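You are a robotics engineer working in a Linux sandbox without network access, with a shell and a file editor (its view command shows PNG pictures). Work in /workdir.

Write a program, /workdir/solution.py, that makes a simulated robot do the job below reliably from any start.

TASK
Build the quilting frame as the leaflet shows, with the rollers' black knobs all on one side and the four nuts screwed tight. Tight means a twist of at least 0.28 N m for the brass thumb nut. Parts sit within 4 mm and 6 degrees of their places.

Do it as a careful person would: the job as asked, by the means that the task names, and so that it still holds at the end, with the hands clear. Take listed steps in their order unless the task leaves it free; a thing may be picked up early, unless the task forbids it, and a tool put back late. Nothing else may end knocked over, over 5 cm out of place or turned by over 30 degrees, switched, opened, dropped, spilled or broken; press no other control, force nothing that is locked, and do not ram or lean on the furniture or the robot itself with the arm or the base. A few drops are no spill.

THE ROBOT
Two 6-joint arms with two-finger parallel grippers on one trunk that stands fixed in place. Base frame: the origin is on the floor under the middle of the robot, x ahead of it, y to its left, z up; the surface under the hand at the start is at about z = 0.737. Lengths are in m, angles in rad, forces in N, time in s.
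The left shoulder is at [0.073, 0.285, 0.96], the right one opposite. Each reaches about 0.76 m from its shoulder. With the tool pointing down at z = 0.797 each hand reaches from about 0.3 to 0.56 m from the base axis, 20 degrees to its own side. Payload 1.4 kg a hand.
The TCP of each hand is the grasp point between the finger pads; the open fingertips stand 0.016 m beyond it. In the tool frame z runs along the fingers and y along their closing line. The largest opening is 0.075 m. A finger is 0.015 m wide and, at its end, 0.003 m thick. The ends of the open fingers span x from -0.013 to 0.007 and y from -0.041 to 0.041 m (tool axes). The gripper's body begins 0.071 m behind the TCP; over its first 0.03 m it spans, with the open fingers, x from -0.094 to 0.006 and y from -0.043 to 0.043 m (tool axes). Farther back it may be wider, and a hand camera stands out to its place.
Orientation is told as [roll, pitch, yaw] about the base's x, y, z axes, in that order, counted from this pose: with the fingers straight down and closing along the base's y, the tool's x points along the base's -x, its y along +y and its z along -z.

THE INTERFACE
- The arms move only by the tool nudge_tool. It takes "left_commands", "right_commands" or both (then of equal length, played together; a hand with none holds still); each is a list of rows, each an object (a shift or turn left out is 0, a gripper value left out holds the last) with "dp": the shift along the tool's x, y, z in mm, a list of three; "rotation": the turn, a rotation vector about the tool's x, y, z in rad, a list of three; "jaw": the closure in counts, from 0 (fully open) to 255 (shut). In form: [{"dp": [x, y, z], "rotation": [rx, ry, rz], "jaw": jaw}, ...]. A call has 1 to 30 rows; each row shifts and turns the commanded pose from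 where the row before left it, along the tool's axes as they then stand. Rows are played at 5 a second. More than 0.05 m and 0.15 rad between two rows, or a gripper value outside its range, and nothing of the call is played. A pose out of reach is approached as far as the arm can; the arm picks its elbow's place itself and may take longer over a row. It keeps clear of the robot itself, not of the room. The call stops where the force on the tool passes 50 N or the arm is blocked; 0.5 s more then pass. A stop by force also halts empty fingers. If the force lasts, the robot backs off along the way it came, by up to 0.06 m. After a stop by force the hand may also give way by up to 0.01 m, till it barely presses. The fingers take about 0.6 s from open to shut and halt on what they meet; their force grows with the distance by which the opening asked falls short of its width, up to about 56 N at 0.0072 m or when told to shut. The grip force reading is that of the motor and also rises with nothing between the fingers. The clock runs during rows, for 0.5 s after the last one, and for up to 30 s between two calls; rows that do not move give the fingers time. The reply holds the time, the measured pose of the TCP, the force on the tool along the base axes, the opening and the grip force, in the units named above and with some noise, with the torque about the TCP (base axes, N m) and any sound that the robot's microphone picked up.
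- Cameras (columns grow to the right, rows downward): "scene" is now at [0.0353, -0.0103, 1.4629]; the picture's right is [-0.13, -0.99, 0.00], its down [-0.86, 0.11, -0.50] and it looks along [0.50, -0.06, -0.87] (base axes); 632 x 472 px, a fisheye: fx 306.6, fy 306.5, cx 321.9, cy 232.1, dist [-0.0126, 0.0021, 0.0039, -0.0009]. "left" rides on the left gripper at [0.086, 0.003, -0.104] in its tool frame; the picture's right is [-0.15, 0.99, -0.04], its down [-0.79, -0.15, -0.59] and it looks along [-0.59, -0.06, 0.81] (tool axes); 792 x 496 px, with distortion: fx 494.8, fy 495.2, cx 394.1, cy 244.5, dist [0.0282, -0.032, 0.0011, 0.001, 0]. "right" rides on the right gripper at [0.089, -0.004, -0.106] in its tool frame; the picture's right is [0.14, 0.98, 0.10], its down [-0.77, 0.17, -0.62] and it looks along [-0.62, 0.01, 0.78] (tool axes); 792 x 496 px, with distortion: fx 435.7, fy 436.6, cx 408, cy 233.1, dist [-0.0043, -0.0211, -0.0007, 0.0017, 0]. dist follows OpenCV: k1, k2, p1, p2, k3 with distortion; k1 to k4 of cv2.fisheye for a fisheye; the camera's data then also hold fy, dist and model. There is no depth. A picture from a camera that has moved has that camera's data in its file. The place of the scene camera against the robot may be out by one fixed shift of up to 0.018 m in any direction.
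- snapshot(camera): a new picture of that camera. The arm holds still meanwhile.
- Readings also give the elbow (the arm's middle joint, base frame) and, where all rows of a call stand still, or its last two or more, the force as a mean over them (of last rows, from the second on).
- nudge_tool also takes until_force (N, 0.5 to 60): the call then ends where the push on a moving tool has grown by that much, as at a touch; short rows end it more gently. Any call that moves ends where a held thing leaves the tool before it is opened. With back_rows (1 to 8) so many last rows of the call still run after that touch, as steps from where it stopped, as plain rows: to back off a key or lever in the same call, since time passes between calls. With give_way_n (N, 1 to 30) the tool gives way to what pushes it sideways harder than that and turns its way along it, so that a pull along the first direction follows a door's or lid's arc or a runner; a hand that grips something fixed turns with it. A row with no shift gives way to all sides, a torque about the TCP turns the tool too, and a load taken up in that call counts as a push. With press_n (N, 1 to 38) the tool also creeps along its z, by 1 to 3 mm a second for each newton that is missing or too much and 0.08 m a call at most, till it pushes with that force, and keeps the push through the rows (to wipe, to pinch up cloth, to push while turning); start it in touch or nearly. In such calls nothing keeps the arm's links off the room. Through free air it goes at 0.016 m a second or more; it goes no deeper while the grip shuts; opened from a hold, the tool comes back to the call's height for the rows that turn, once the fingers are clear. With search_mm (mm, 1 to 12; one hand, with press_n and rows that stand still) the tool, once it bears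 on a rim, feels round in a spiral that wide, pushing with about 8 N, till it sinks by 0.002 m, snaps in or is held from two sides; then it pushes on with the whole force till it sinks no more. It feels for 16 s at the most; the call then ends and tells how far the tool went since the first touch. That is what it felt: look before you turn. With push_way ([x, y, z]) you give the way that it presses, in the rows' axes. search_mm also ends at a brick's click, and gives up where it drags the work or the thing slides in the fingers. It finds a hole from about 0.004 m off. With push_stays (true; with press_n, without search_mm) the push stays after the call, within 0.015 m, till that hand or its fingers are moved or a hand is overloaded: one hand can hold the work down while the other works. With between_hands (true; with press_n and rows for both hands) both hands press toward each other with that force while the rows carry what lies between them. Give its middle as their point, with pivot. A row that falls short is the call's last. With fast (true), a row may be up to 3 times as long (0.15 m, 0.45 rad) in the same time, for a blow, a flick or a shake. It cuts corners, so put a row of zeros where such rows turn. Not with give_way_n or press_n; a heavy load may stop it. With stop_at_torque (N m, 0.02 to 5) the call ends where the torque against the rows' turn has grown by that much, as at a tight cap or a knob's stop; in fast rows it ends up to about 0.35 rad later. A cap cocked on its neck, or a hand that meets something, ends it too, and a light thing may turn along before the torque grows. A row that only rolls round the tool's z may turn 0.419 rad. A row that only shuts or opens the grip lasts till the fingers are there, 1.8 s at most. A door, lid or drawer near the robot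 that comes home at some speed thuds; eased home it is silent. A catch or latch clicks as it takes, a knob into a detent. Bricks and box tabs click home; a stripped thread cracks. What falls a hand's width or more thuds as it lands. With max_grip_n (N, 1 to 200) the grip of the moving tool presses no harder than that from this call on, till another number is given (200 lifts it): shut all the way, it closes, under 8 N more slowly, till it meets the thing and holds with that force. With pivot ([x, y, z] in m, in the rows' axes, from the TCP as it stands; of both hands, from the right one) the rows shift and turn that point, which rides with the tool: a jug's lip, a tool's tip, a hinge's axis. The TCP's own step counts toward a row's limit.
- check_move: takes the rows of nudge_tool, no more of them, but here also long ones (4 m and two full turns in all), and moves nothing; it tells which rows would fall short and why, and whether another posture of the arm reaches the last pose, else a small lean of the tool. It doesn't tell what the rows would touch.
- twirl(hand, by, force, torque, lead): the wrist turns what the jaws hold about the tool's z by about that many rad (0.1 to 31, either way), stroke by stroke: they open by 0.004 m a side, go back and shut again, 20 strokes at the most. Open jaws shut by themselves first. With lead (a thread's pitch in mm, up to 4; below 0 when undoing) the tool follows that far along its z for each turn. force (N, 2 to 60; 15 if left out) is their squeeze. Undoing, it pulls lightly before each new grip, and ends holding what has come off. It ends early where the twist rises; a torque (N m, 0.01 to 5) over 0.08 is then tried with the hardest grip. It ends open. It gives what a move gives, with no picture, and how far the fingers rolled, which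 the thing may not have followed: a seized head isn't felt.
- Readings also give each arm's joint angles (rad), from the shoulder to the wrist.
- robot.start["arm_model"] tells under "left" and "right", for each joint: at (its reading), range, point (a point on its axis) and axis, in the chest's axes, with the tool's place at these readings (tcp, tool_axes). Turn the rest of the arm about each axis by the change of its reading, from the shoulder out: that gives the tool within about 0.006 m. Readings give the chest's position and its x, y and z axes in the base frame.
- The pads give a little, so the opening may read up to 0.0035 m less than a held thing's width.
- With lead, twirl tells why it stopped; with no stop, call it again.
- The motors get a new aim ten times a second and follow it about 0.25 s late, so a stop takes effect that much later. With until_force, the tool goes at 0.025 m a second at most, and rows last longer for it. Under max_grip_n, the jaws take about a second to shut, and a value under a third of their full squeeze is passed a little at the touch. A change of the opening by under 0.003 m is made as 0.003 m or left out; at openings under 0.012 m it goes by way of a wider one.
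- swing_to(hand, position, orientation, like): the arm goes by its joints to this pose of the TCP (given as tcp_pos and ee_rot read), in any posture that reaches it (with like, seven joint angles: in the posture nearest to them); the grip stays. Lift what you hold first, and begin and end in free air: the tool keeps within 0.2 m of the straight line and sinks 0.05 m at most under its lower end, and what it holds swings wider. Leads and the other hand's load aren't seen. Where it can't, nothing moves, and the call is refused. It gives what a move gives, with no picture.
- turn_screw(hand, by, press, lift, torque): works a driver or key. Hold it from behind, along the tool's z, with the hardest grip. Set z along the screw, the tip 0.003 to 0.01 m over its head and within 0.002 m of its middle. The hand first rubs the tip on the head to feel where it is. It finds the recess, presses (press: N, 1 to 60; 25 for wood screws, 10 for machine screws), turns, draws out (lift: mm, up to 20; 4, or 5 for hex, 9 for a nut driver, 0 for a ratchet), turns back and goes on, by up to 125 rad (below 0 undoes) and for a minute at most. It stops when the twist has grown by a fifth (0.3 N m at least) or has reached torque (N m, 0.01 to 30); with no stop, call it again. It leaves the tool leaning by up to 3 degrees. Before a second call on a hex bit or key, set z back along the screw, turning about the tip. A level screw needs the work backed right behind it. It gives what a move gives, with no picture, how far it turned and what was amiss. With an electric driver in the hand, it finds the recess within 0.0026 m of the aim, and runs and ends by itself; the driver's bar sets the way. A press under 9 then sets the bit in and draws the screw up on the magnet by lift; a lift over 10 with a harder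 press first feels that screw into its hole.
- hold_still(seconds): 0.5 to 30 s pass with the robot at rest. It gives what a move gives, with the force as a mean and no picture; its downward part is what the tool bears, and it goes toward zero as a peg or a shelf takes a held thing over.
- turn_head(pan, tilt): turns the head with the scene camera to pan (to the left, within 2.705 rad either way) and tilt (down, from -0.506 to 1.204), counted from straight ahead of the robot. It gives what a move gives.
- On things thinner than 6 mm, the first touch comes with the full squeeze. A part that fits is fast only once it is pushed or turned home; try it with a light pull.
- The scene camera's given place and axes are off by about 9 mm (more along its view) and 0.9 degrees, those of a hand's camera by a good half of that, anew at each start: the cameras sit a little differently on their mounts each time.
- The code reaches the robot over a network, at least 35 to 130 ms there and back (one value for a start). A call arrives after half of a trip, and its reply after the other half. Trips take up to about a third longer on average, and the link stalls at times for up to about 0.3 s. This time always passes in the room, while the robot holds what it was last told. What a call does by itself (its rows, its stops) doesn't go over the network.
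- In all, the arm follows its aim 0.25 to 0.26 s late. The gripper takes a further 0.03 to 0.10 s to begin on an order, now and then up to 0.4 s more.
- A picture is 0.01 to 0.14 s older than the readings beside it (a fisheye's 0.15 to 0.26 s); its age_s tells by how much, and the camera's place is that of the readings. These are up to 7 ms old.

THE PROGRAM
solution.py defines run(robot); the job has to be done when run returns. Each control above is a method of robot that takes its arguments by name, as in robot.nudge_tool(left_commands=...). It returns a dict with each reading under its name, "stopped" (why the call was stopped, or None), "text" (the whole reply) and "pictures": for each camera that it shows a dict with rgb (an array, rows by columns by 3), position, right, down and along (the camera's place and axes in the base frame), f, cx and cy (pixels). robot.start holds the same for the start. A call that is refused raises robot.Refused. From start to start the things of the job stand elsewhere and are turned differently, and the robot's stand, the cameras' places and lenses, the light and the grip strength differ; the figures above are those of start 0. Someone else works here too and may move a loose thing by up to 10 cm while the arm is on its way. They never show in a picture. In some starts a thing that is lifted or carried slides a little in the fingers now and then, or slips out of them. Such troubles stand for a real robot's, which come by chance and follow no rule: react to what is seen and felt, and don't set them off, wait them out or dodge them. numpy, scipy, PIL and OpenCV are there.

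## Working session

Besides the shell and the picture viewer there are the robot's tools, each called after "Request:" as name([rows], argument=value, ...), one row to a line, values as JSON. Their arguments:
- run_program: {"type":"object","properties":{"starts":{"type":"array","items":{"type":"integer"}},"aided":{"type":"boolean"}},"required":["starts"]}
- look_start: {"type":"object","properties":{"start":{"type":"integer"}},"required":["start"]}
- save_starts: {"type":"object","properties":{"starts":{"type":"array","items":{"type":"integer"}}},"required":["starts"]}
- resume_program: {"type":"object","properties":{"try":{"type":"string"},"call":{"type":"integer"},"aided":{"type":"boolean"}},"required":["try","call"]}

Start 0 reads:
t: 0.0
left_tcp_pos: [0.2752, 0.0125, 0.968]
left_ee_rot: [-0.005, -0.028, -0.014]
left_contact_force: [0.4, 0.8, -0.9]
left_moment: [0.01, -0.04, -0.01]
left_grip_width: 0.0749
left_grip_force: 0.0
left_joint angles: [0.846, 0.429, 0.0, 1.344, 1.346, 1.588, 0.831]
left_elbow: [0.1461, 0.2029, 1.2]
right_tcp_pos: [0.2089, -0.5167, 0.966]
right_ee_rot: [-0.017, -0.003, -0.014]
right_contact_force: [0.4, 0.1, 0.2]
right_moment: [-0.01, -0.02, 0.0]
right_grip_width: 0.0749
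right_grip_force: 0.2
right_joint angles: [-0.84, 0.058, 0.0, 1.822, 1.246, 1.58, -0.826]
right_elbow: [0.083, -0.3261, 1.224]
chest position: [-0.0001, -0.0001, 0.9601]
chest axes: [[1.0, -0.0001, 0.0], [0.0001, 1.0, 0.0], [0.0, 0.0, 1.0]]
head pan, tilt: [-0.126, 1.047]
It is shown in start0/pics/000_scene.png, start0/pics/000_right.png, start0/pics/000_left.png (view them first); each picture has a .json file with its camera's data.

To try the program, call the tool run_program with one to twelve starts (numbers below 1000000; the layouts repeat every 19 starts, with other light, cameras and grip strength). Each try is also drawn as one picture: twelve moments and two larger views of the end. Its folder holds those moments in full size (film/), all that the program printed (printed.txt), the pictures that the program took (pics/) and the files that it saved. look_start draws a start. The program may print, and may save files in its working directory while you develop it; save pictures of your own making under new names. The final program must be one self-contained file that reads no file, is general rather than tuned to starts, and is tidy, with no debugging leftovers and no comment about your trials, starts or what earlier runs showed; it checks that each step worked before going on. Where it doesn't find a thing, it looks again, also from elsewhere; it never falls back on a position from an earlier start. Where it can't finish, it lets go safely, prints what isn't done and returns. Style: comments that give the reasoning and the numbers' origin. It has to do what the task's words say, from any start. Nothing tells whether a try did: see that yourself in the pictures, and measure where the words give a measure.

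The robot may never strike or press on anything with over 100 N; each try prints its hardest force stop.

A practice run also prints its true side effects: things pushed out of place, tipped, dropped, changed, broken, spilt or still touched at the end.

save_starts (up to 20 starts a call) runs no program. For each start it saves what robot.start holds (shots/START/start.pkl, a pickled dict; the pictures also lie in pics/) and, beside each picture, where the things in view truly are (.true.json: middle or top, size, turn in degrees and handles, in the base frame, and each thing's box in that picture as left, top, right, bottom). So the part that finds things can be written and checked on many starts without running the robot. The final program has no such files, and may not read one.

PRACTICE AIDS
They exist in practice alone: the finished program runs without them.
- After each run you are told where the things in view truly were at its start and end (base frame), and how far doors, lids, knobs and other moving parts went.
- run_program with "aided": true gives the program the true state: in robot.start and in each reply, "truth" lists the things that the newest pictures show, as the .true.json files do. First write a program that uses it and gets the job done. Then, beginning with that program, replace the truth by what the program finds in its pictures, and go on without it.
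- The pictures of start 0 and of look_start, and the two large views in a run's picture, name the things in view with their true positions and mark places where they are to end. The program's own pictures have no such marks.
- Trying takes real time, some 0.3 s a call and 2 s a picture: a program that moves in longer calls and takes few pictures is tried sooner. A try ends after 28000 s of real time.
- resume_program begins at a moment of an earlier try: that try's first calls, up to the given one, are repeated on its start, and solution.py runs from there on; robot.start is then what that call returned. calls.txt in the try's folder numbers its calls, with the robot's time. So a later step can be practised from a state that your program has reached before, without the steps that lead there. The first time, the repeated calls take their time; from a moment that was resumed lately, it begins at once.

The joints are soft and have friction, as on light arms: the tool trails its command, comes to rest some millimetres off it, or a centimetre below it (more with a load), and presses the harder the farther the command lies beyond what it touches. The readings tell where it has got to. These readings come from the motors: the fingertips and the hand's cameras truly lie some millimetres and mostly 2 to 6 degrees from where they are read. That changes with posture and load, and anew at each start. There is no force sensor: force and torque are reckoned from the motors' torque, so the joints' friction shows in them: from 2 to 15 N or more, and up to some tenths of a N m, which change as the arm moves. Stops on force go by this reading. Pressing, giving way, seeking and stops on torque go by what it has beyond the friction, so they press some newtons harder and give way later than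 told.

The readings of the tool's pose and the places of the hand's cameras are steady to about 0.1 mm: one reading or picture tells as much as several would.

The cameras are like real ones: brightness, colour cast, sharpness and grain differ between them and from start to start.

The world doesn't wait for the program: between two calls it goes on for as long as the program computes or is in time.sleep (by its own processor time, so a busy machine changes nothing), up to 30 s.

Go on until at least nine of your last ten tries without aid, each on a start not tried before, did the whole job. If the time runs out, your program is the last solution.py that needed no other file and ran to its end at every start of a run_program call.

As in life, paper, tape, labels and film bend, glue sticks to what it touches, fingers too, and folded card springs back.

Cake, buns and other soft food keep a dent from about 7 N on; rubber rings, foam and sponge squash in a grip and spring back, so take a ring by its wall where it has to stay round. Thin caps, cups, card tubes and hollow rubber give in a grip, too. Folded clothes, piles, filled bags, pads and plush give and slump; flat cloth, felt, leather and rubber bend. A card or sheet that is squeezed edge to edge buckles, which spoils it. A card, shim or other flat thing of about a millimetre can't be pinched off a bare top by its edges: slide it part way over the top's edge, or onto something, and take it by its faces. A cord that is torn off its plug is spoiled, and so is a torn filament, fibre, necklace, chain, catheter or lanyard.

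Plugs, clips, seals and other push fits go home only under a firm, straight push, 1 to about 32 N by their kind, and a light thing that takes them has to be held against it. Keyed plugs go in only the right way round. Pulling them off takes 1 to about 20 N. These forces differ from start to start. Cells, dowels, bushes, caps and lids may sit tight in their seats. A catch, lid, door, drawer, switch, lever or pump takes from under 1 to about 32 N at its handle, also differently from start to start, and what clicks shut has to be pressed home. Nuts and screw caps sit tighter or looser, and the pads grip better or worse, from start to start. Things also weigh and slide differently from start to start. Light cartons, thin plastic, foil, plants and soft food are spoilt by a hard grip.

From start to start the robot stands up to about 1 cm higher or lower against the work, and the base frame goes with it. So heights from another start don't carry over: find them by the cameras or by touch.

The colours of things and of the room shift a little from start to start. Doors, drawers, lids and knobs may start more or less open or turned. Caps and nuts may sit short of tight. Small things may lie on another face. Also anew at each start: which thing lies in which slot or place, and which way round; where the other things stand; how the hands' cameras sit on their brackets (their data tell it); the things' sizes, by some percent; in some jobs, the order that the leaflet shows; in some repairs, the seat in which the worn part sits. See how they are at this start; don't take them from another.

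```bash
cd /workdir && ls -laR . | head -50 && cat start0/pics/*.json; nproc; free -g
```

```text
.:
total 16
drwxr-xr-x  4 agent agent 4096 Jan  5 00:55 .
drwxr-xr-x 22 root  root  4096 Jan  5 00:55 ..
drwxr-xr-x  2 agent agent 4096 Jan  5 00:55 pics
drwxr-xr-x  3 agent agent 4096 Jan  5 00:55 start0

./pics:
total 8
drwxr-xr-x 2 agent agent 4096 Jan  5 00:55 .
drwxr-xr-x 4 agent agent 4096 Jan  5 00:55 ..

./start0:
total 12
drwxr-xr-x 3 agent agent 4096 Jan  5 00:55 .
drwxr-xr-x 4 agent agent 4096 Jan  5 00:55 ..
drwxr-xr-x 2 agent agent 4096 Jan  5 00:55 pics

./start0/pics:
total 1380
drwxr-xr-x 2 agent agent   4096 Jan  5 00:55 .
drwxr-xr-x 3 agent agent   4096 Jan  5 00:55 ..
-rw-r--r-- 1 agent agent    275 Jan  1  1970 000_left.json
-rw-r--r-- 1 agent agent 424992 Jan  1  1970 000_left.png
-rw-r--r-- 1 agent agent    281 Jan  1  1970 000_right.json
-rw-r--r-- 1 agent agent 498221 Jan  1  1970 000_right.png
-rw-r--r-- 1 agent agent    274 Jan  1  1970 000_scene.json
-rw-r--r-- 1 agent agent 464107 Jan  1  1970 000_scene.png
{"position": [0.1857, 0.0165, 1.0692], "right": [0.1646, 0.9853, 0.0447], "down": [0.7749, -0.1572, 0.6122], "along": [0.6103, -0.0662, -0.7895], "f": 494.8, "cx": 394.1, "cy": 244.5, "fy": 495.2, "dist": [0.0282, -0.032, 0.0011, 0.001, 0], "model": "radial", "age_s": 0.055}{"position": [0.1201, -0.5181, 1.0721], "right": [-0.1299, 0.9848, -0.1152], "down": [0.7675, 0.1734, 0.6172], "along": [0.6277, -0.0082, -0.7784], "f": 435.7, "cx": 408.0, "cy": 233.1, "fy": 436.6, "dist": [-0.0043, -0.0211, -0.0007, 0.0017, 0], "model": "radial", "age_s": 0.029}{"position": [0.0353, -0.0103, 1.4629], "right": [-0.1262, -0.992, 0.0], "down": [-0.8594, 0.1093, -0.4995], "along": [0.4955, -0.063, -0.8663], "f": 306.6, "cx": 321.9, "cy": 232.1, "fy": 306.5, "dist":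 [-0.0126, 0.0021, 0.0039, -0.0009], "model": "fisheye", "age_s": 0.23}2
               total        used        free      shared  buff/cache   available
Mem:               3           0           3           0           0           3
Swap:              0           0           0
```

View /workdir/start0/pics/000_scene.png

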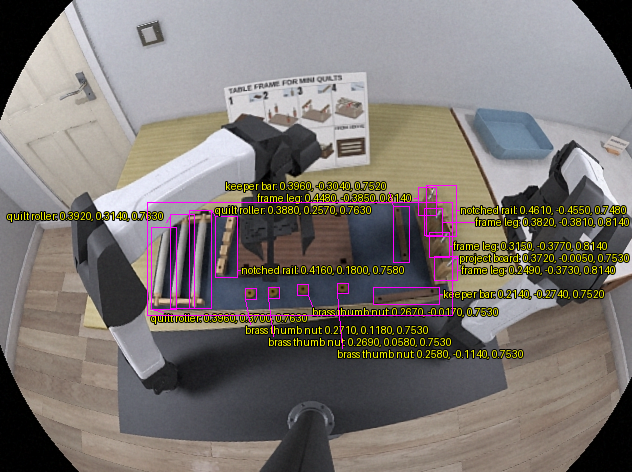

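View /workdir/start0/pics/000_right.png

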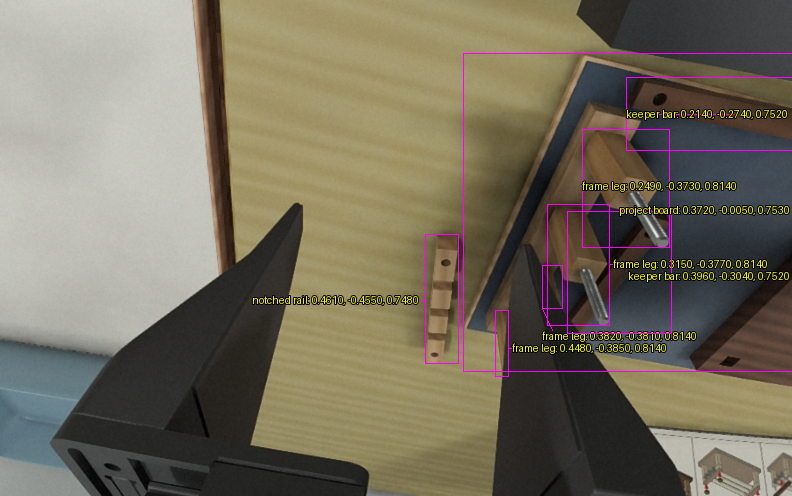

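View /workdir/start0/pics/000_left.png

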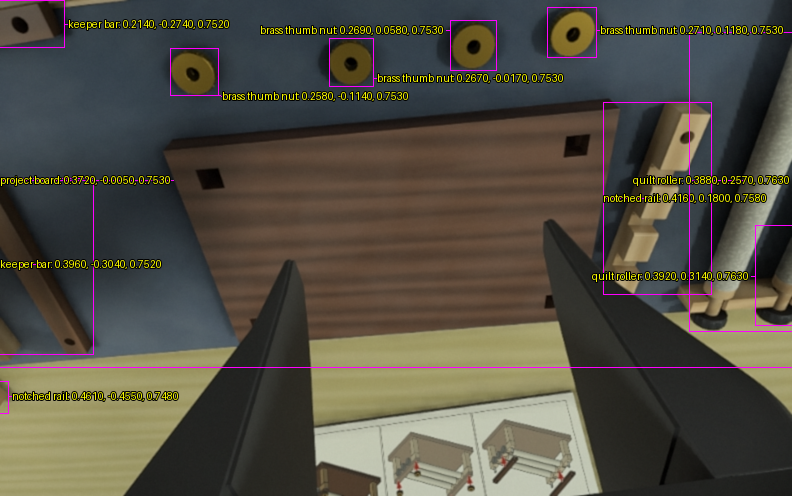

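Request:
save_starts(starts=[0,1,2,3,4,5,6,7,8,9,10,11,12,13,14,15,16,17,18,19])

```text
shots/0: start.pkl, pics/000_scene.true.json, pics/000_right.true.json, pics/000_left.true.json
shots/1: start.pkl, pics/000_scene.true.json, pics/000_right.true.json, pics/000_left.true.json
shots/2: start.pkl, pics/000_scene.true.json, pics/000_right.true.json, pics/000_left.true.json
shots/3: start.pkl, pics/000_scene.true.json, pics/000_right.true.json, pics/000_left.true.json
shots/4: start.pkl, pics/000_scene.true.json, pics/000_right.true.json, pics/000_left.true.json
shots/5: start.pkl, pics/000_scene.true.json, pics/000_right.true.json, pics/000_left.true.json
shots/6: start.pkl, pics/000_scene.true.json, pics/000_right.true.json, pics/000_left.true.json
shots/7: start.pkl, pics/000_scene.true.json, pics/000_right.true.json, pics/000_left.true.json
shots/8: start.pkl, pics/000_scene.true.json, pics/000_right.true.json, pics/000_left.true.json
shots/9: start.pkl, pics/000_scene.true.json, pics/000_right.true.json, pics/000_left.true.json
shots/10: start.pkl, pics/000_scene.true.json, pics/000_right.true.json, pics/000_left.true.json
shots/11: start.pkl, pics/000_scene.true.json, pics/000_right.true.json, pics/000_left.true.json
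shots/12: start.pkl, pics/000_scene.true.json, pics/000_right.true.json, pics/000_left.true.json
shots/13: start.pkl, pics/000_scene.true.json, pics/000_right.true.json, pics/000_left.true.json
shots/14: start.pkl, pics/000_scene.true.json, pics/000_right.true.json, pics/000_left.true.json
shots/15: start.pkl, pics/000_scene.true.json, pics/000_right.true.json, pics/000_left.true.json
shots/16: start.pkl, pics/000_scene.true.json, pics/000_right.true.json, pics/000_left.true.json
shots/17: start.pkl, pics/000_scene.true.json, pics/000_right.true.json, pics/000_left.true.json
shots/18: start.pkl, pics/000_scene.true.json, pics/000_right.true.json, pics/000_left.true.json
shots/19: start.pkl, pics/000_scene.true.json, pics/000_right.true.json, pics/000_left.true.json
```

Request:
look_start(start=1)

```text
t: 0.0
left_tcp_pos: [0.2738, 0.441, 0.9796]
left_ee_rot: [0.009, 0.031, 0.012]
left_contact_force: [0.6, -0.6, 0.5]
left_moment: [0.0, 0.04, 0.0]
left_grip_width: 0.075
left_grip_force: 0.0
left_joint angles: [-0.49, 0.105, 0.0, 1.723, 1.339, 1.593, -0.476]
left_elbow: [0.1021, 0.322, 1.223]
right_tcp_pos: [0.2455, -0.4862, 0.9775]
right_ee_rot: [-0.004, 0.021, -0.016]
right_contact_force: [0.1, 0.6, 0.4]
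right_moment: [-0.01, -0.01, 0.01]
right_grip_width: 0.075
right_grip_force: 0.0
right_joint angles: [-0.674, 0.101, 0.0, 1.733, 1.321, 1.587, -0.658]
right_elbow: [0.0971, -0.3291, 1.223]
chest position: [-0.0, -0.0001, 0.96]
chest axes: [[1.0, -0.0003, 0.0], [0.0003, 1.0, 0.0], [0.0, 0.0, 1.0]]
head pan, tilt: [-0.311, 0.806]
pictures: runs/002_start1/pics/000_scene.png, runs/002_start1/pics/000_right.png, runs/002_start1/pics/000_left.png
```

```bash
cd /workdir && ls -R shots/0 runs; cat shots/0/pics/000_scene.true.json; python3 -c "
import pickle
d=pickle.load(open('shots/0/start.pkl','rb'))
for k,v in d.items():
    if k=='pictures':
        for c,p in v.items(): print(c,{a:(b if a!='rgb' else b.shape) for a,b in p.items()})
    else: print(k,repr(v))
"; python3 -c "import cv2,numpy,scipy,sys;print(cv2.__version__,numpy.__version__,scipy.__version__,sys.version)"; pip list 2>/dev/null
```

```text
runs:
002_start1

runs/002_start1:
pics

runs/002_start1/pics:
000_left.json
000_left.png
000_right.json
000_right.png
000_scene.json
000_scene.png

shots/0:
pics
start.pkl

shots/0/pics:
000_left.json
000_left.png
000_left.true.json
000_right.json
000_right.png
000_right.true.json
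000_scene.json
000_scene.png
000_scene.true.json
{"time_s": 0.0, "things": [{"name": "frame leg", "centre": [0.249, -0.373, 0.814], "size": [0.023, 0.023, 0.127], "yaw": 86.0, "tilt": 0, "foot_top_z": [0.75, 0.877], "box": [434, 256, 457, 280]}, {"name": "frame leg", "centre": [0.315, -0.377, 0.814], "size": [0.023, 0.023, 0.127], "yaw": 86.0, "tilt": 0, "foot_top_z": [0.75, 0.877], "box": [429, 232, 449, 257]}, {"name": "frame leg", "centre": [0.382, -0.381, 0.814], "size": [0.023, 0.023, 0.127], "yaw": 86.0, "tilt": 0, "foot_top_z": [0.75, 0.877], "box": [424, 208, 442, 235]}, {"name": "frame leg", "centre": [0.448, -0.385, 0.814], "size": [0.023, 0.023, 0.127], "yaw": 86.0, "tilt": 0, "foot_top_z": [0.75, 0.877], "box": [418, 187, 436, 215]}, {"name": "notched rail", "centre": [0.416, 0.18, 0.758], "size": [0.175, 0.019, 0.023], "yaw": 169.0, "tilt": 0, "foot_top_z": [0.746, 0.769], "box": [215, 216, 237, 277]}, {"name": "notched rail", "centre": [0.461, -0.455, 0.748], "size": [0.175, 0.019, 0.023], "yaw": 6.0, "tilt": 0, "foot_top_z": [0.737, 0.76], "box": [426, 185, 456, 236]}, {"name": "quilt roller", "centre": [0.396, 0.37, 0.763], "size": [0.287, 0.027, 0.027], "yaw": -4.0, "tilt": 11, "foot_top_z": [0.748, 0.779], "box": [151, 227, 176, 309]}, {"name": "quilt roller", "centre": [0.392, 0.314, 0.763], "size": [0.287, 0.027, 0.027], "yaw": -4.0, "tilt": 11, "foot_top_z": [0.748, 0.779], "box": [170, 214, 194, 308]}, {"name": "quilt roller", "centre": [0.388, 0.257, 0.763], "size": [0.287, 0.027, 0.027], "yaw": -4.0, "tilt": 11, "foot_top_z": [0.748, 0.779], "box": [189, 210, 211, 308]}, {"name": "keeper bar", "centre": [0.396, -0.304, 0.752], "size": [0.175, 0.019, 0.011], "yaw": 173.0, "tilt": 0, "foot_top_z": [0.746, 0.758], "box": [393, 206, 409, 262]}, {"name":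 "keeper bar", "centre": [0.214, -0.274, 0.752], "size": [0.175, 0.019, 0.011], "yaw": 89.0, "tilt": 0, "foot_top_z": [0.746, 0.758], "box": [373, 287, 439, 304]}, {"name": "brass thumb nut", "centre": [0.271, 0.118, 0.753], "size": [0.026, 0.026, 0.013], "yaw": -53.0, "tilt": 0, "foot_top_z": [0.746, 0.76], "box": [245, 288, 256, 299]}, {"name": "brass thumb nut", "centre": [0.269, 0.058, 0.753], "size": [0.026, 0.026, 0.013], "yaw": 61.0, "tilt": 0, "foot_top_z": [0.746, 0.76], "box": [268, 287, 279, 298]}, {"name": "brass thumb nut", "centre": [0.267, -0.017, 0.753], "size": [0.026, 0.026, 0.013], "yaw": 53.0, "tilt": 0, "foot_top_z": [0.746, 0.76], "box": [297, 284, 308, 295]}, {"name": "brass thumb nut", "centre": [0.258, -0.114, 0.753], "size": [0.026, 0.026, 0.013], "yaw": -17.0, "tilt": 0, "foot_top_z": [0.746, 0.76], "box": [337, 283, 348, 293]}, {"name": "project board", "centre": [0.372, -0.005, 0.753], "size": [0.816, 0.304, 0.032], "yaw": -94.0, "tilt": 0, "foot_top_z": [0.737, 0.769], "box": [147, 202, 452, 315]}]}stopped None
text 't: 0.0\nleft_tcp_pos: [0.2752, 0.0125, 0.968]\nleft_ee_rot: [-0.005, -0.028, -0.014]\nleft_contact_force: [0.4, 0.8, -0.9]\nleft_moment: [0.01, -0.04, -0.01]\nleft_grip_width: 0.0749\nleft_grip_force: 0.0\nleft_joint angles: [0.846, 0.429, 0.0, 1.344, 1.346, 1.588, 0.831]\nleft_elbow: [0.1461, 0.2029, 1.2]\nright_tcp_pos: [0.2089, -0.5167, 0.966]\nright_ee_rot: [-0.017, -0.003, -0.014]\nright_contact_force: [0.4, 0.1, 0.2]\nright_moment: [-0.01, -0.02, 0.0]\nright_grip_width: 0.0749\nright_grip_force: 0.2\nright_joint angles: [-0.84, 0.058, 0.0, 1.822, 1.246, 1.58, -0.826]\nright_elbow: [0.083, -0.3261, 1.224]\nchest position: [-0.0001, -0.0001, 0.9601]\nchest axes: [[1.0, -0.0001, 0.0], [0.0001, 1.0, 0.0], [0.0, 0.0, 1.0]]\nhead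 pan, tilt: [-0.126, 1.047]'
t 0.0
left_tcp_pos [0.2752, 0.0125, 0.968]
left_ee_rot [-0.005, -0.028, -0.014]
left_contact_force [0.4, 0.8, -0.9]
left_moment [0.01, -0.04, -0.01]
left_grip_width 0.0749
left_grip_force 0.0
left_joint angles [0.846, 0.429, 0.0, 1.344, 1.346, 1.588, 0.831]
left_elbow [0.1461, 0.2029, 1.2]
right_tcp_pos [0.2089, -0.5167, 0.966]
right_ee_rot [-0.017, -0.003, -0.014]
right_contact_force [0.4, 0.1, 0.2]
right_moment [-0.01, -0.02, 0.0]
right_grip_width 0.0749
right_grip_force 0.2
right_joint angles [-0.84, 0.058, 0.0, 1.822, 1.246, 1.58, -0.826]
right_elbow [0.083, -0.3261, 1.224]
chest position [-0.0001, -0.0001, 0.9601]
chest axes [[1.0, -0.0001, 0.0], [0.0001, 1.0, 0.0], [0.0, 0.0, 1.0]]
head pan, tilt [-0.126, 1.047]
scene {'position': array([ 0.0353, -0.0103,  1.4629]), 'right': array([-0.1262, -0.992 ,  0.    ]), 'down': array([-0.8594,  0.1093, -0.4995]), 'along': array([ 0.4955, -0.063 , -0.8663]), 'f': 306.6, 'cx': 321.9, 'cy': 232.1, 'fy': 306.5, 'dist': array([-0.0126,  0.0021,  0.0039, -0.0009]), 'model': 'fisheye', 'age_s': 0.23, 'rgb': (472, 632, 3)}
right {'position': array([ 0.1201, -0.5181,  1.0721]), 'right': array([-0.1299,  0.9848, -0.1152]), 'down': array([0.7675, 0.1734, 0.6172]), 'along': array([ 0.6277, -0.0082, -0.7784]), 'f': 435.7, 'cx': 408.0, 'cy': 233.1, 'fy': 436.6, 'dist': array([-0.0043, -0.0211, -0.0007,  0.0017,  0.    ]), 'model': 'radial', 'age_s': 0.029, 'rgb': (496, 792, 3)}
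left {'position': array([0.1857, 0.0165, 1.0692]), 'right': array([0.1646, 0.9853, 0.0447]), 'down': array([ 0.7749, -0.1572,  0.6122]), 'along': array([ 0.6103, -0.0662, -0.7895]), 'f': 494.8, 'cx': 394.1, 'cy': 244.5, 'fy': 495.2, 'dist': array([ 0.0282, -0.032 ,  0.0011,  0.001 ,  0.    ]), 'model': 'radial', 'age_s': 0.055, 'rgb': (496, 792, 3)}
arm_model {'left': {'at': [0.84596, 0.4297, 0.0, 1.34408, 1.3453, 1.58895, 0.83113], 'range': [[-2.58309, 3.01942], [-1.53589, 2.05949], [0.0, 0.0], [0.03491, 3.05433], [-1.53589, 1.53589], [0.03491, 3.10669], [-2.05949, 2.05949]], 'point': [[0.06, 0.3, -0.0409], [0.0732, 0.285, 0.0], [0.0732, 0.285, 0.0], [0.1461, 0.2027, 0.24], [0.3133, 0.014, 0.2494], [0.3406, -0.0168, 0.1763], [0.3154, 0.0126, 0.1401]], 'axis': [[0.0, 0.0, -1.0], [0.7486, 0.663, 0.0], [0.0, 0.0, 0.0], [0.7486, 0.663, 0.0], [0.7486, 0.663, 0.0], [0.6628, -0.7484, 0.0225], [-0.0285, 0.0048, 0.9996]], 'slides': [False, False, False, False, False, False, False], 'tcp': [0.2752, 0.0126, 0.0079], 'tool_axes': [[-0.9995, 0.0146, -0.0286], [0.0148, 0.9999, -0.0044], [0.0285, -0.0048, -0.9996]]}, 'right': {'at': [-0.83915, 0.05707, 0.0, 1.82177, 1.24651, 1.5804, -0.82467], 'range': [[-2.58309, 3.01942], [-1.53589, 2.05949], [0.0, 0.0], [0.03491, 3.05433], [-1.53589, 1.53589], [0.03491, 3.10669], [-2.05949, 2.05949]], 'point': [[0.06, -0.3, -0.0409], [0.0734, -0.3149, 0.0], [0.0734, -0.3149, 0.0], [0.0834, -0.3261, 0.2636], [0.2516, -0.5133, 0.2464], [0.2787, -0.5436, 0.1731], [0.2525, -0.5149, 0.1371]], 'axis': [[0.0, 0.0, 1.0], [0.7441, 0.668, 0.0], [0.0, 0.0, 0.0], [0.7441, 0.668, 0.0], [0.7441, 0.668, 0.0], [-0.668, 0.744, -0.0161], [0.0036, -0.0183, -0.9998]], 'slides': [False, False, False, False, False, False, False], 'tcp': [0.2089, -0.5167, 0.006], 'tool_axes':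 [[-0.9999, 0.0145, -0.0039], [0.0146, 0.9997, -0.0183], [0.0036, -0.0183, -0.9998]]}}
4.12.0 2.3.5 1.16.1 3.13.15 (main, Aug  5 2026, 12:25:43) [GCC 15.3.0]
```

View /workdir/runs/002_start1/pics/000_scene.png

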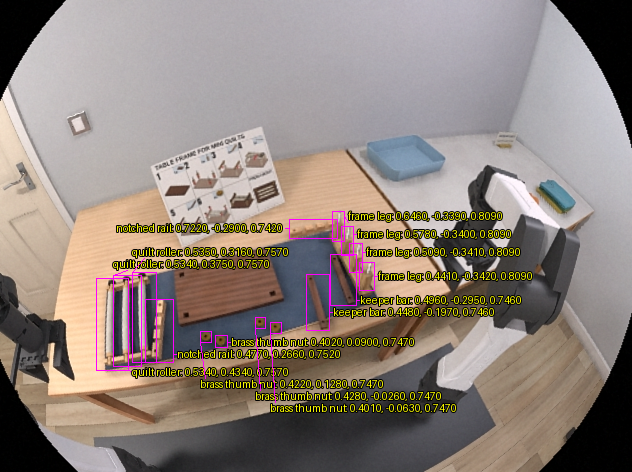

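```bash
cd /workdir && python3 -c "
import json
for s in range(20):
    d=json.load(open(f'shots/{s}/pics/000_scene.true.json'))
    print('--',s)
    from collections import defaultdict
    g=defaultdict(list)
    for t in d['things']: g[t['name']].append(t)
    for n,l in g.items():
        print(' ',n[:14].ljust(14),l[0]['size'],l[0]['foot_top_z'],' '.join('(%.3f,%.3f,%.3f|%d,%d)'%(*t['centre'],t['yaw'],t['tilt']) for t in l))
" | head -75
python3 -c "
import cv2,numpy as np
for k in range(2):
    ims=[cv2.imread(f'/workdir/shots/{s}/pics/000_scene.png') for s in range(k*9,k*9+9)]
    print([i.shape for i in ims])
    ims=[cv2.resize(i,(632,472)) for i in ims]
    cv2.imwrite(f'/workdir/pics/m{k}.png',np.vstack([np.hstack(ims[i*3:i*3+3]) for i in range(3)]))
"
```

```text
-- 0
  frame leg      [0.023, 0.023, 0.127] [0.75, 0.877] (0.249,-0.373,0.814|86,0) (0.315,-0.377,0.814|86,0) (0.382,-0.381,0.814|86,0) (0.448,-0.385,0.814|86,0)
  notched rail   [0.175, 0.019, 0.023] [0.746, 0.769] (0.416,0.180,0.758|169,0) (0.461,-0.455,0.748|6,0)
  quilt roller   [0.287, 0.027, 0.027] [0.748, 0.779] (0.396,0.370,0.763|-4,11) (0.392,0.314,0.763|-4,11) (0.388,0.257,0.763|-4,11)
  keeper bar     [0.175, 0.019, 0.011] [0.746, 0.758] (0.396,-0.304,0.752|173,0) (0.214,-0.274,0.752|89,0)
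  brass thumb nu [0.026, 0.026, 0.013] [0.746, 0.76] (0.271,0.118,0.753|-53,0) (0.269,0.058,0.753|61,0) (0.267,-0.017,0.753|53,0) (0.258,-0.114,0.753|-17,0)
  project board  [0.816, 0.304, 0.032] [0.737, 0.769] (0.372,-0.005,0.753|-94,0)
-- 1
  frame leg      [0.023, 0.023, 0.131] [0.744, 0.875] (0.441,-0.342,0.809|-87,0) (0.509,-0.341,0.809|91,0) (0.578,-0.340,0.809|91,0) (0.646,-0.339,0.809|91,0)
  notched rail   [0.18, 0.02, 0.023] [0.74, 0.763] (0.477,0.266,0.752|170,0) (0.722,-0.290,0.742|90,0)
  quilt roller   [0.295, 0.027, 0.027] [0.741, 0.773] (0.534,0.434,0.757|1,11) (0.534,0.375,0.757|1,11) (0.535,0.316,0.757|1,11)
  keeper bar     [0.18, 0.02, 0.012] [0.74, 0.752] (0.448,-0.197,0.746|174,0) (0.496,-0.295,0.746|176,0)
  brass thumb nu [0.027, 0.027, 0.014] [0.74, 0.753] (0.422,0.128,0.747|94,0) (0.402,0.090,0.747|-103,0) (0.428,-0.026,0.747|-177,0) (0.401,-0.063,0.747|-74,0)
-- 2
  frame leg      [0.023, 0.023, 0.128] [0.751, 0.879] (0.358,-0.313,0.815|86,0) (0.425,-0.318,0.815|86,0) (0.491,-0.323,0.815|-92,0) (0.558,-0.327,0.815|86,0)
  notched rail   [0.176, 0.019, 0.023] [0.747, 0.77] (0.505,0.249,0.758|178,0) (0.596,-0.142,0.758|170,0)
  quilt roller   [0.289, 0.027, 0.027] [0.748, 0.78] (0.512,0.435,0.764|-4,11) (0.508,0.378,0.764|-4,11) (0.504,0.321,0.764|-4,11)
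  keeper bar     [0.176, 0.019, 0.011] [0.747, 0.758] (0.496,-0.196,0.753|-168,0) (0.461,-0.261,0.753|167,0)
  brass thumb nu [0.026, 0.026, 0.013] [0.747, 0.76] (0.377,0.144,0.754|-83,0) (0.350,0.067,0.754|158,0) (0.376,0.017,0.754|144,0) (0.360,-0.026,0.754|-81,0)
  project board  [0.823, 0.306, 0.033] [0.737, 0.77] (0.485,0.057,0.754|-94,0)
-- 3
  frame leg      [0.023, 0.023, 0.128] [0.763, 0.891] (0.354,-0.316,0.827|87,0) (0.421,-0.319,0.827|87,0) (0.488,-0.322,0.827|87,0) (0.555,-0.325,0.827|-91,0)
  notched rail   [0.176, 0.019, 0.023] [0.759, 0.782] (0.489,0.268,0.770|178,0) (0.476,-0.129,0.770|-6,0)
  quilt roller   [0.289, 0.027, 0.027] [0.76, 0.792] (0.489,0.436,0.776|-3,11) (0.487,0.379,0.776|-3,11) (0.484,0.321,0.776|-3,11)
  keeper bar     [0.176, 0.019, 0.011] [0.759, 0.77] (0.412,-0.180,0.765|170,0) (0.408,-0.247,0.765|-167,0)
  brass thumb nu [0.026, 0.026, 0.013] [0.759, 0.772] (0.366,0.174,0.765|-20,0) (0.339,0.086,0.765|-105,0) (0.334,0.030,0.765|4,0) (0.349,-0.056,0.765|-39,0)
  project board  [0.824, 0.307, 0.033] [0.749, 0.782] (0.472,0.057,0.765|-93,0)
-- 4
  frame leg      [0.022, 0.022, 0.125] [0.757, 0.882] (0.473,-0.389,0.819|95,0) (0.539,-0.383,0.819|95,0) (0.604,-0.378,0.819|95,0) (0.669,-0.373,0.819|95,0)
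  notched rail   [0.172, 0.019, 0.022] [0.753, 0.775] (0.527,0.178,0.764|-165,0) (0.708,-0.039,0.755|-84,0)
  quilt roller   [0.283, 0.026, 0.026] [0.754, 0.785] (0.511,0.357,0.770|5,12) (0.516,0.301,0.770|5,12) (0.520,0.245,0.770|5,12)
  keeper bar     [0.172, 0.019, 0.011] [0.753, 0.764] (0.451,-0.298,0.758|174,0) (0.625,-0.319,0.758|14,0)
  brass thumb nu [0.025, 0.025, 0.013] [0.753, 0.766] (0.444,0.072,0.759|-146,0) (0.437,-0.005,0.759|36,0) (0.448,-0.049,0.759|68,0) (0.453,-0.086,0.759|-52,0)
-- 5
  frame leg      [0.023, 0.023, 0.129] [0.76, 0.889] (0.391,-0.415,0.824|-91,0) (0.459,-0.420,0.824|85,0) (0.526,-0.426,0.824|85,0) (0.593,-0.431,0.824|85,0)
  notched rail   [0.177, 0.019, 0.023] [0.746, 0.766] (0.345,0.043,0.756|92,90) (0.446,-0.225,0.768|-16,0)
  quilt roller   [0.291, 0.027, 0.027] [0.757, 0.789] (0.554,0.337,0.773|-5,11) (0.550,0.280,0.773|-5,11) (0.545,0.222,0.773|-5,11)
  keeper bar     [0.177, 0.019, 0.012] [0.756, 0.768] (0.503,-0.325,0.762|0,0) (0.509,-0.377,0.762|-173,0)
  brass thumb nu [0.026, 0.026, 0.013] [0.756, 0.77] (0.427,0.095,0.763|-129,0) (0.425,-0.019,0.763|-15,0) (0.407,-0.096,0.763|125,0) (0.393,-0.147,0.763|-16,0)
-- 6
  frame leg      [0.023, 0.023, 0.129] [0.748, 0.877] (0.380,-0.323,0.812|90,0) (0.448,-0.323,0.812|90,0) (0.515,-0.324,0.812|90,0) (0.583,-0.324,0.812|90,0)
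  notched rail   [0.177, 0.019, 0.023] [0.744, 0.767] (0.477,0.259,0.755|-178,0) (0.316,0.026,0.746|-92,0)
  quilt roller   [0.291, 0.027, 0.027] [0.745, 0.777] (0.485,0.438,0.761|0,11) (0.485,0.381,0.761|0,11) (0.485,0.323,0.761|0,11)
  keeper bar     [0.177, 0.019, 0.012] [0.744, 0.755] (0.518,-0.179,0.750|-172,0) (0.493,-0.274,0.750|-180,0)
  brass thumb nu [0.026, 0.026, 0.013] [0.744, 0.757] (0.348,0.170,0.751|1,0) (0.369,0.120,0.751|64,0) (0.374,0.019,0.751|-76,0) (0.381,-0.042,0.751|-154,0)
  project board  [0.828, 0.308, 0.033] [0.734, 0.767] (0.483,0.057,0.751|-90,0)
-- 7
  frame leg      [0.022, 0.022, 0.125] [0.744, 0.869] (0.350,-0.267,0.807|176,0) (0.416,-0.269,0.807|180,0) (0.481,-0.271,0.807|88,0) (0.546,-0.273,0.807|-93,0)
  notched rail   [0.172, 0.019, 0.022] [0.74, 0.763] (0.461,0.294,0.752|177,0) (0.484,-0.096,0.752|167,0)
  quilt roller   [0.282, 0.026, 0.026] [0.742, 0.772] (0.474,0.468,0.757|-2,11) (0.472,0.412,0.757|-2,11) (0.470,0.356,0.757|-2,11)
  keeper bar     [0.172, 0.019, 0.011] [0.74, 0.752] (0.457,-0.167,0.746|-169,0) (0.469,-0.226,0.746|-180,0)
  brass thumb nu [0.025, 0.025, 0.013] [0.74, 0.753] (0.361,0.194,0.747|-158,0) (0.325,0.129,0.747|-12,0) (0.362,0.083,0.747|147,0) (0.353,0.027,0.747|110,0)
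  project board  [0.802, 0.299, 0.032] [0.731, 0.763] (0.461,0.098,0.747|-92,0)
-- 8
  frame leg      [0.023, 0.023, 0.13] [0.759, 0.889] (0.391,-0.404,0.824|88,0) (0.459,-0.406,0.824|88,0) (0.527,-0.408,0.824|88,0) (0.595,-0.410,0.824|88,0)
  notched rail   [0.178, 0.019, 0.023] [0.755, 0.778] (0.518,0.173,0.767|175,0) (0.534,-0.476,0.755|-10,90)
  quilt roller   [0.293, 0.027, 0.027] [0.757, 0.789] (0.513,0.360,0.773|-2,11) (0.512,0.302,0.773|-2,11) (0.510,0.244,0.773|-2,11)
  keeper bar     [0.178, 0.019, 0.012] [0.755, 0.767] (0.507,-0.294,0.761|152,0) (0.443,-0.337,0.761|-12,0)
  brass thumb nu [0.026, 0.026, 0.014] [0.755, 0.769] (0.387,0.093,0.762|82,0) (0.383,-0.015,0.762|-26,0) (0.381,-0.068,0.762|-170,0) (0.397,-0.132,0.762|-85,0)
-- 9
  frame leg      [0.023, 0.023, 0.127] [0.761, 0.888] (0.390,-0.275,0.824|87,0) (0.456,-0.278,0.824|87,0) (0.522,-0.281,0.824|-89,0) (0.589,-0.284,0.824|87,0)
  notched rail   [0.174, 0.019, 0.023] [0.757, 0.78] (0.389,0.323,0.768|-11,0) (0.506,-0.120,0.768|-16,0)
  quilt roller   [0.286, 0.027, 0.027] [0.758, 0.79] (0.526,0.469,0.774|-3,11) (0.523,0.412,0.774|-3,11) (0.520,0.355,0.774|-3,11)
  keeper bar     [0.174, 0.019, 0.011] [0.757, 0.768] (0.585,-0.190,0.763|20,0) (0.575,-0.335,0.757|176,90)
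  brass thumb nu [0.026, 0.026, 0.013] [0.757, 0.77] (0.396,0.189,0.764|78,0) (0.408,0.137,0.764|136,0) (0.411,0.065,0.764|-166,0) (0.396,0.013,0.764|-67,0)
  project board  [0.814, 0.303, 0.032] [0.748, 0.78] (0.507,0.094,0.764|-93,0)
-- 10
  frame leg      [0.022, 0.022, 0.125] [0.748, 0.873] (0.456,-0.245,0.810|93,0) (0.521,-0.242,0.810|93,0) (0.586,-0.239,0.810|93,0) (0.652,-0.236,0.810|-174,0)
  notched rail   [0.172, 0.019, 0.022] [0.744, 0.766] (0.533,0.332,0.755|180,0) (0.718,-0.185,0.746|97,0)
  quilt roller   [0.282, 0.026, 0.026] [0.745, 0.776] (0.521,0.496,0.761|3,11) (0.524,0.440,0.761|3,11) (0.526,0.384,0.761|3,11)
  keeper bar     [0.172, 0.019, 0.011] [0.744, 0.755] (0.575,-0.123,0.750|179,0) (0.556,-0.158,0.750|180,0)
  brass thumb nu [0.025, 0.025, 0.013] [0.744, 0.757] (0.433,0.204,0.751|-131,0) (0.445,0.133,0.751|27,0) (0.401,0.094,0.751|75,0) (0.408,0.008,0.751|-67,0)
  project board  [0.802, 0.298, 0.032] [0.735, 0.766] (0.538,0.127,0.751|-87,0)
-- 11
  frame leg      [0.024, 0.024, 0.134] [0.747, 0.881] (0.350,-0.402,0.814|87,0) (0.419,-0.406,0.814|83,0) (0.489,-0.410,0.814|-96,0) (0.559,-0.413,0.814|87,0)
[(472, 632, 3), (472, 632, 3), (472, 632, 3), (472, 632, 3), (472, 632, 3), (472, 632, 3), (472, 632, 3), (472, 632, 3), (472, 632, 3)]
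[(472, 632, 3), (472, 632, 3), (472, 632, 3), (472, 632, 3), (472, 632, 3), (472, 632, 3), (472, 632, 3), (472, 632, 3), (472, 632, 3)]Exception ignored on flushing sys.stdout:
BrokenPipeError: [Errno 32] Broken pipe
```

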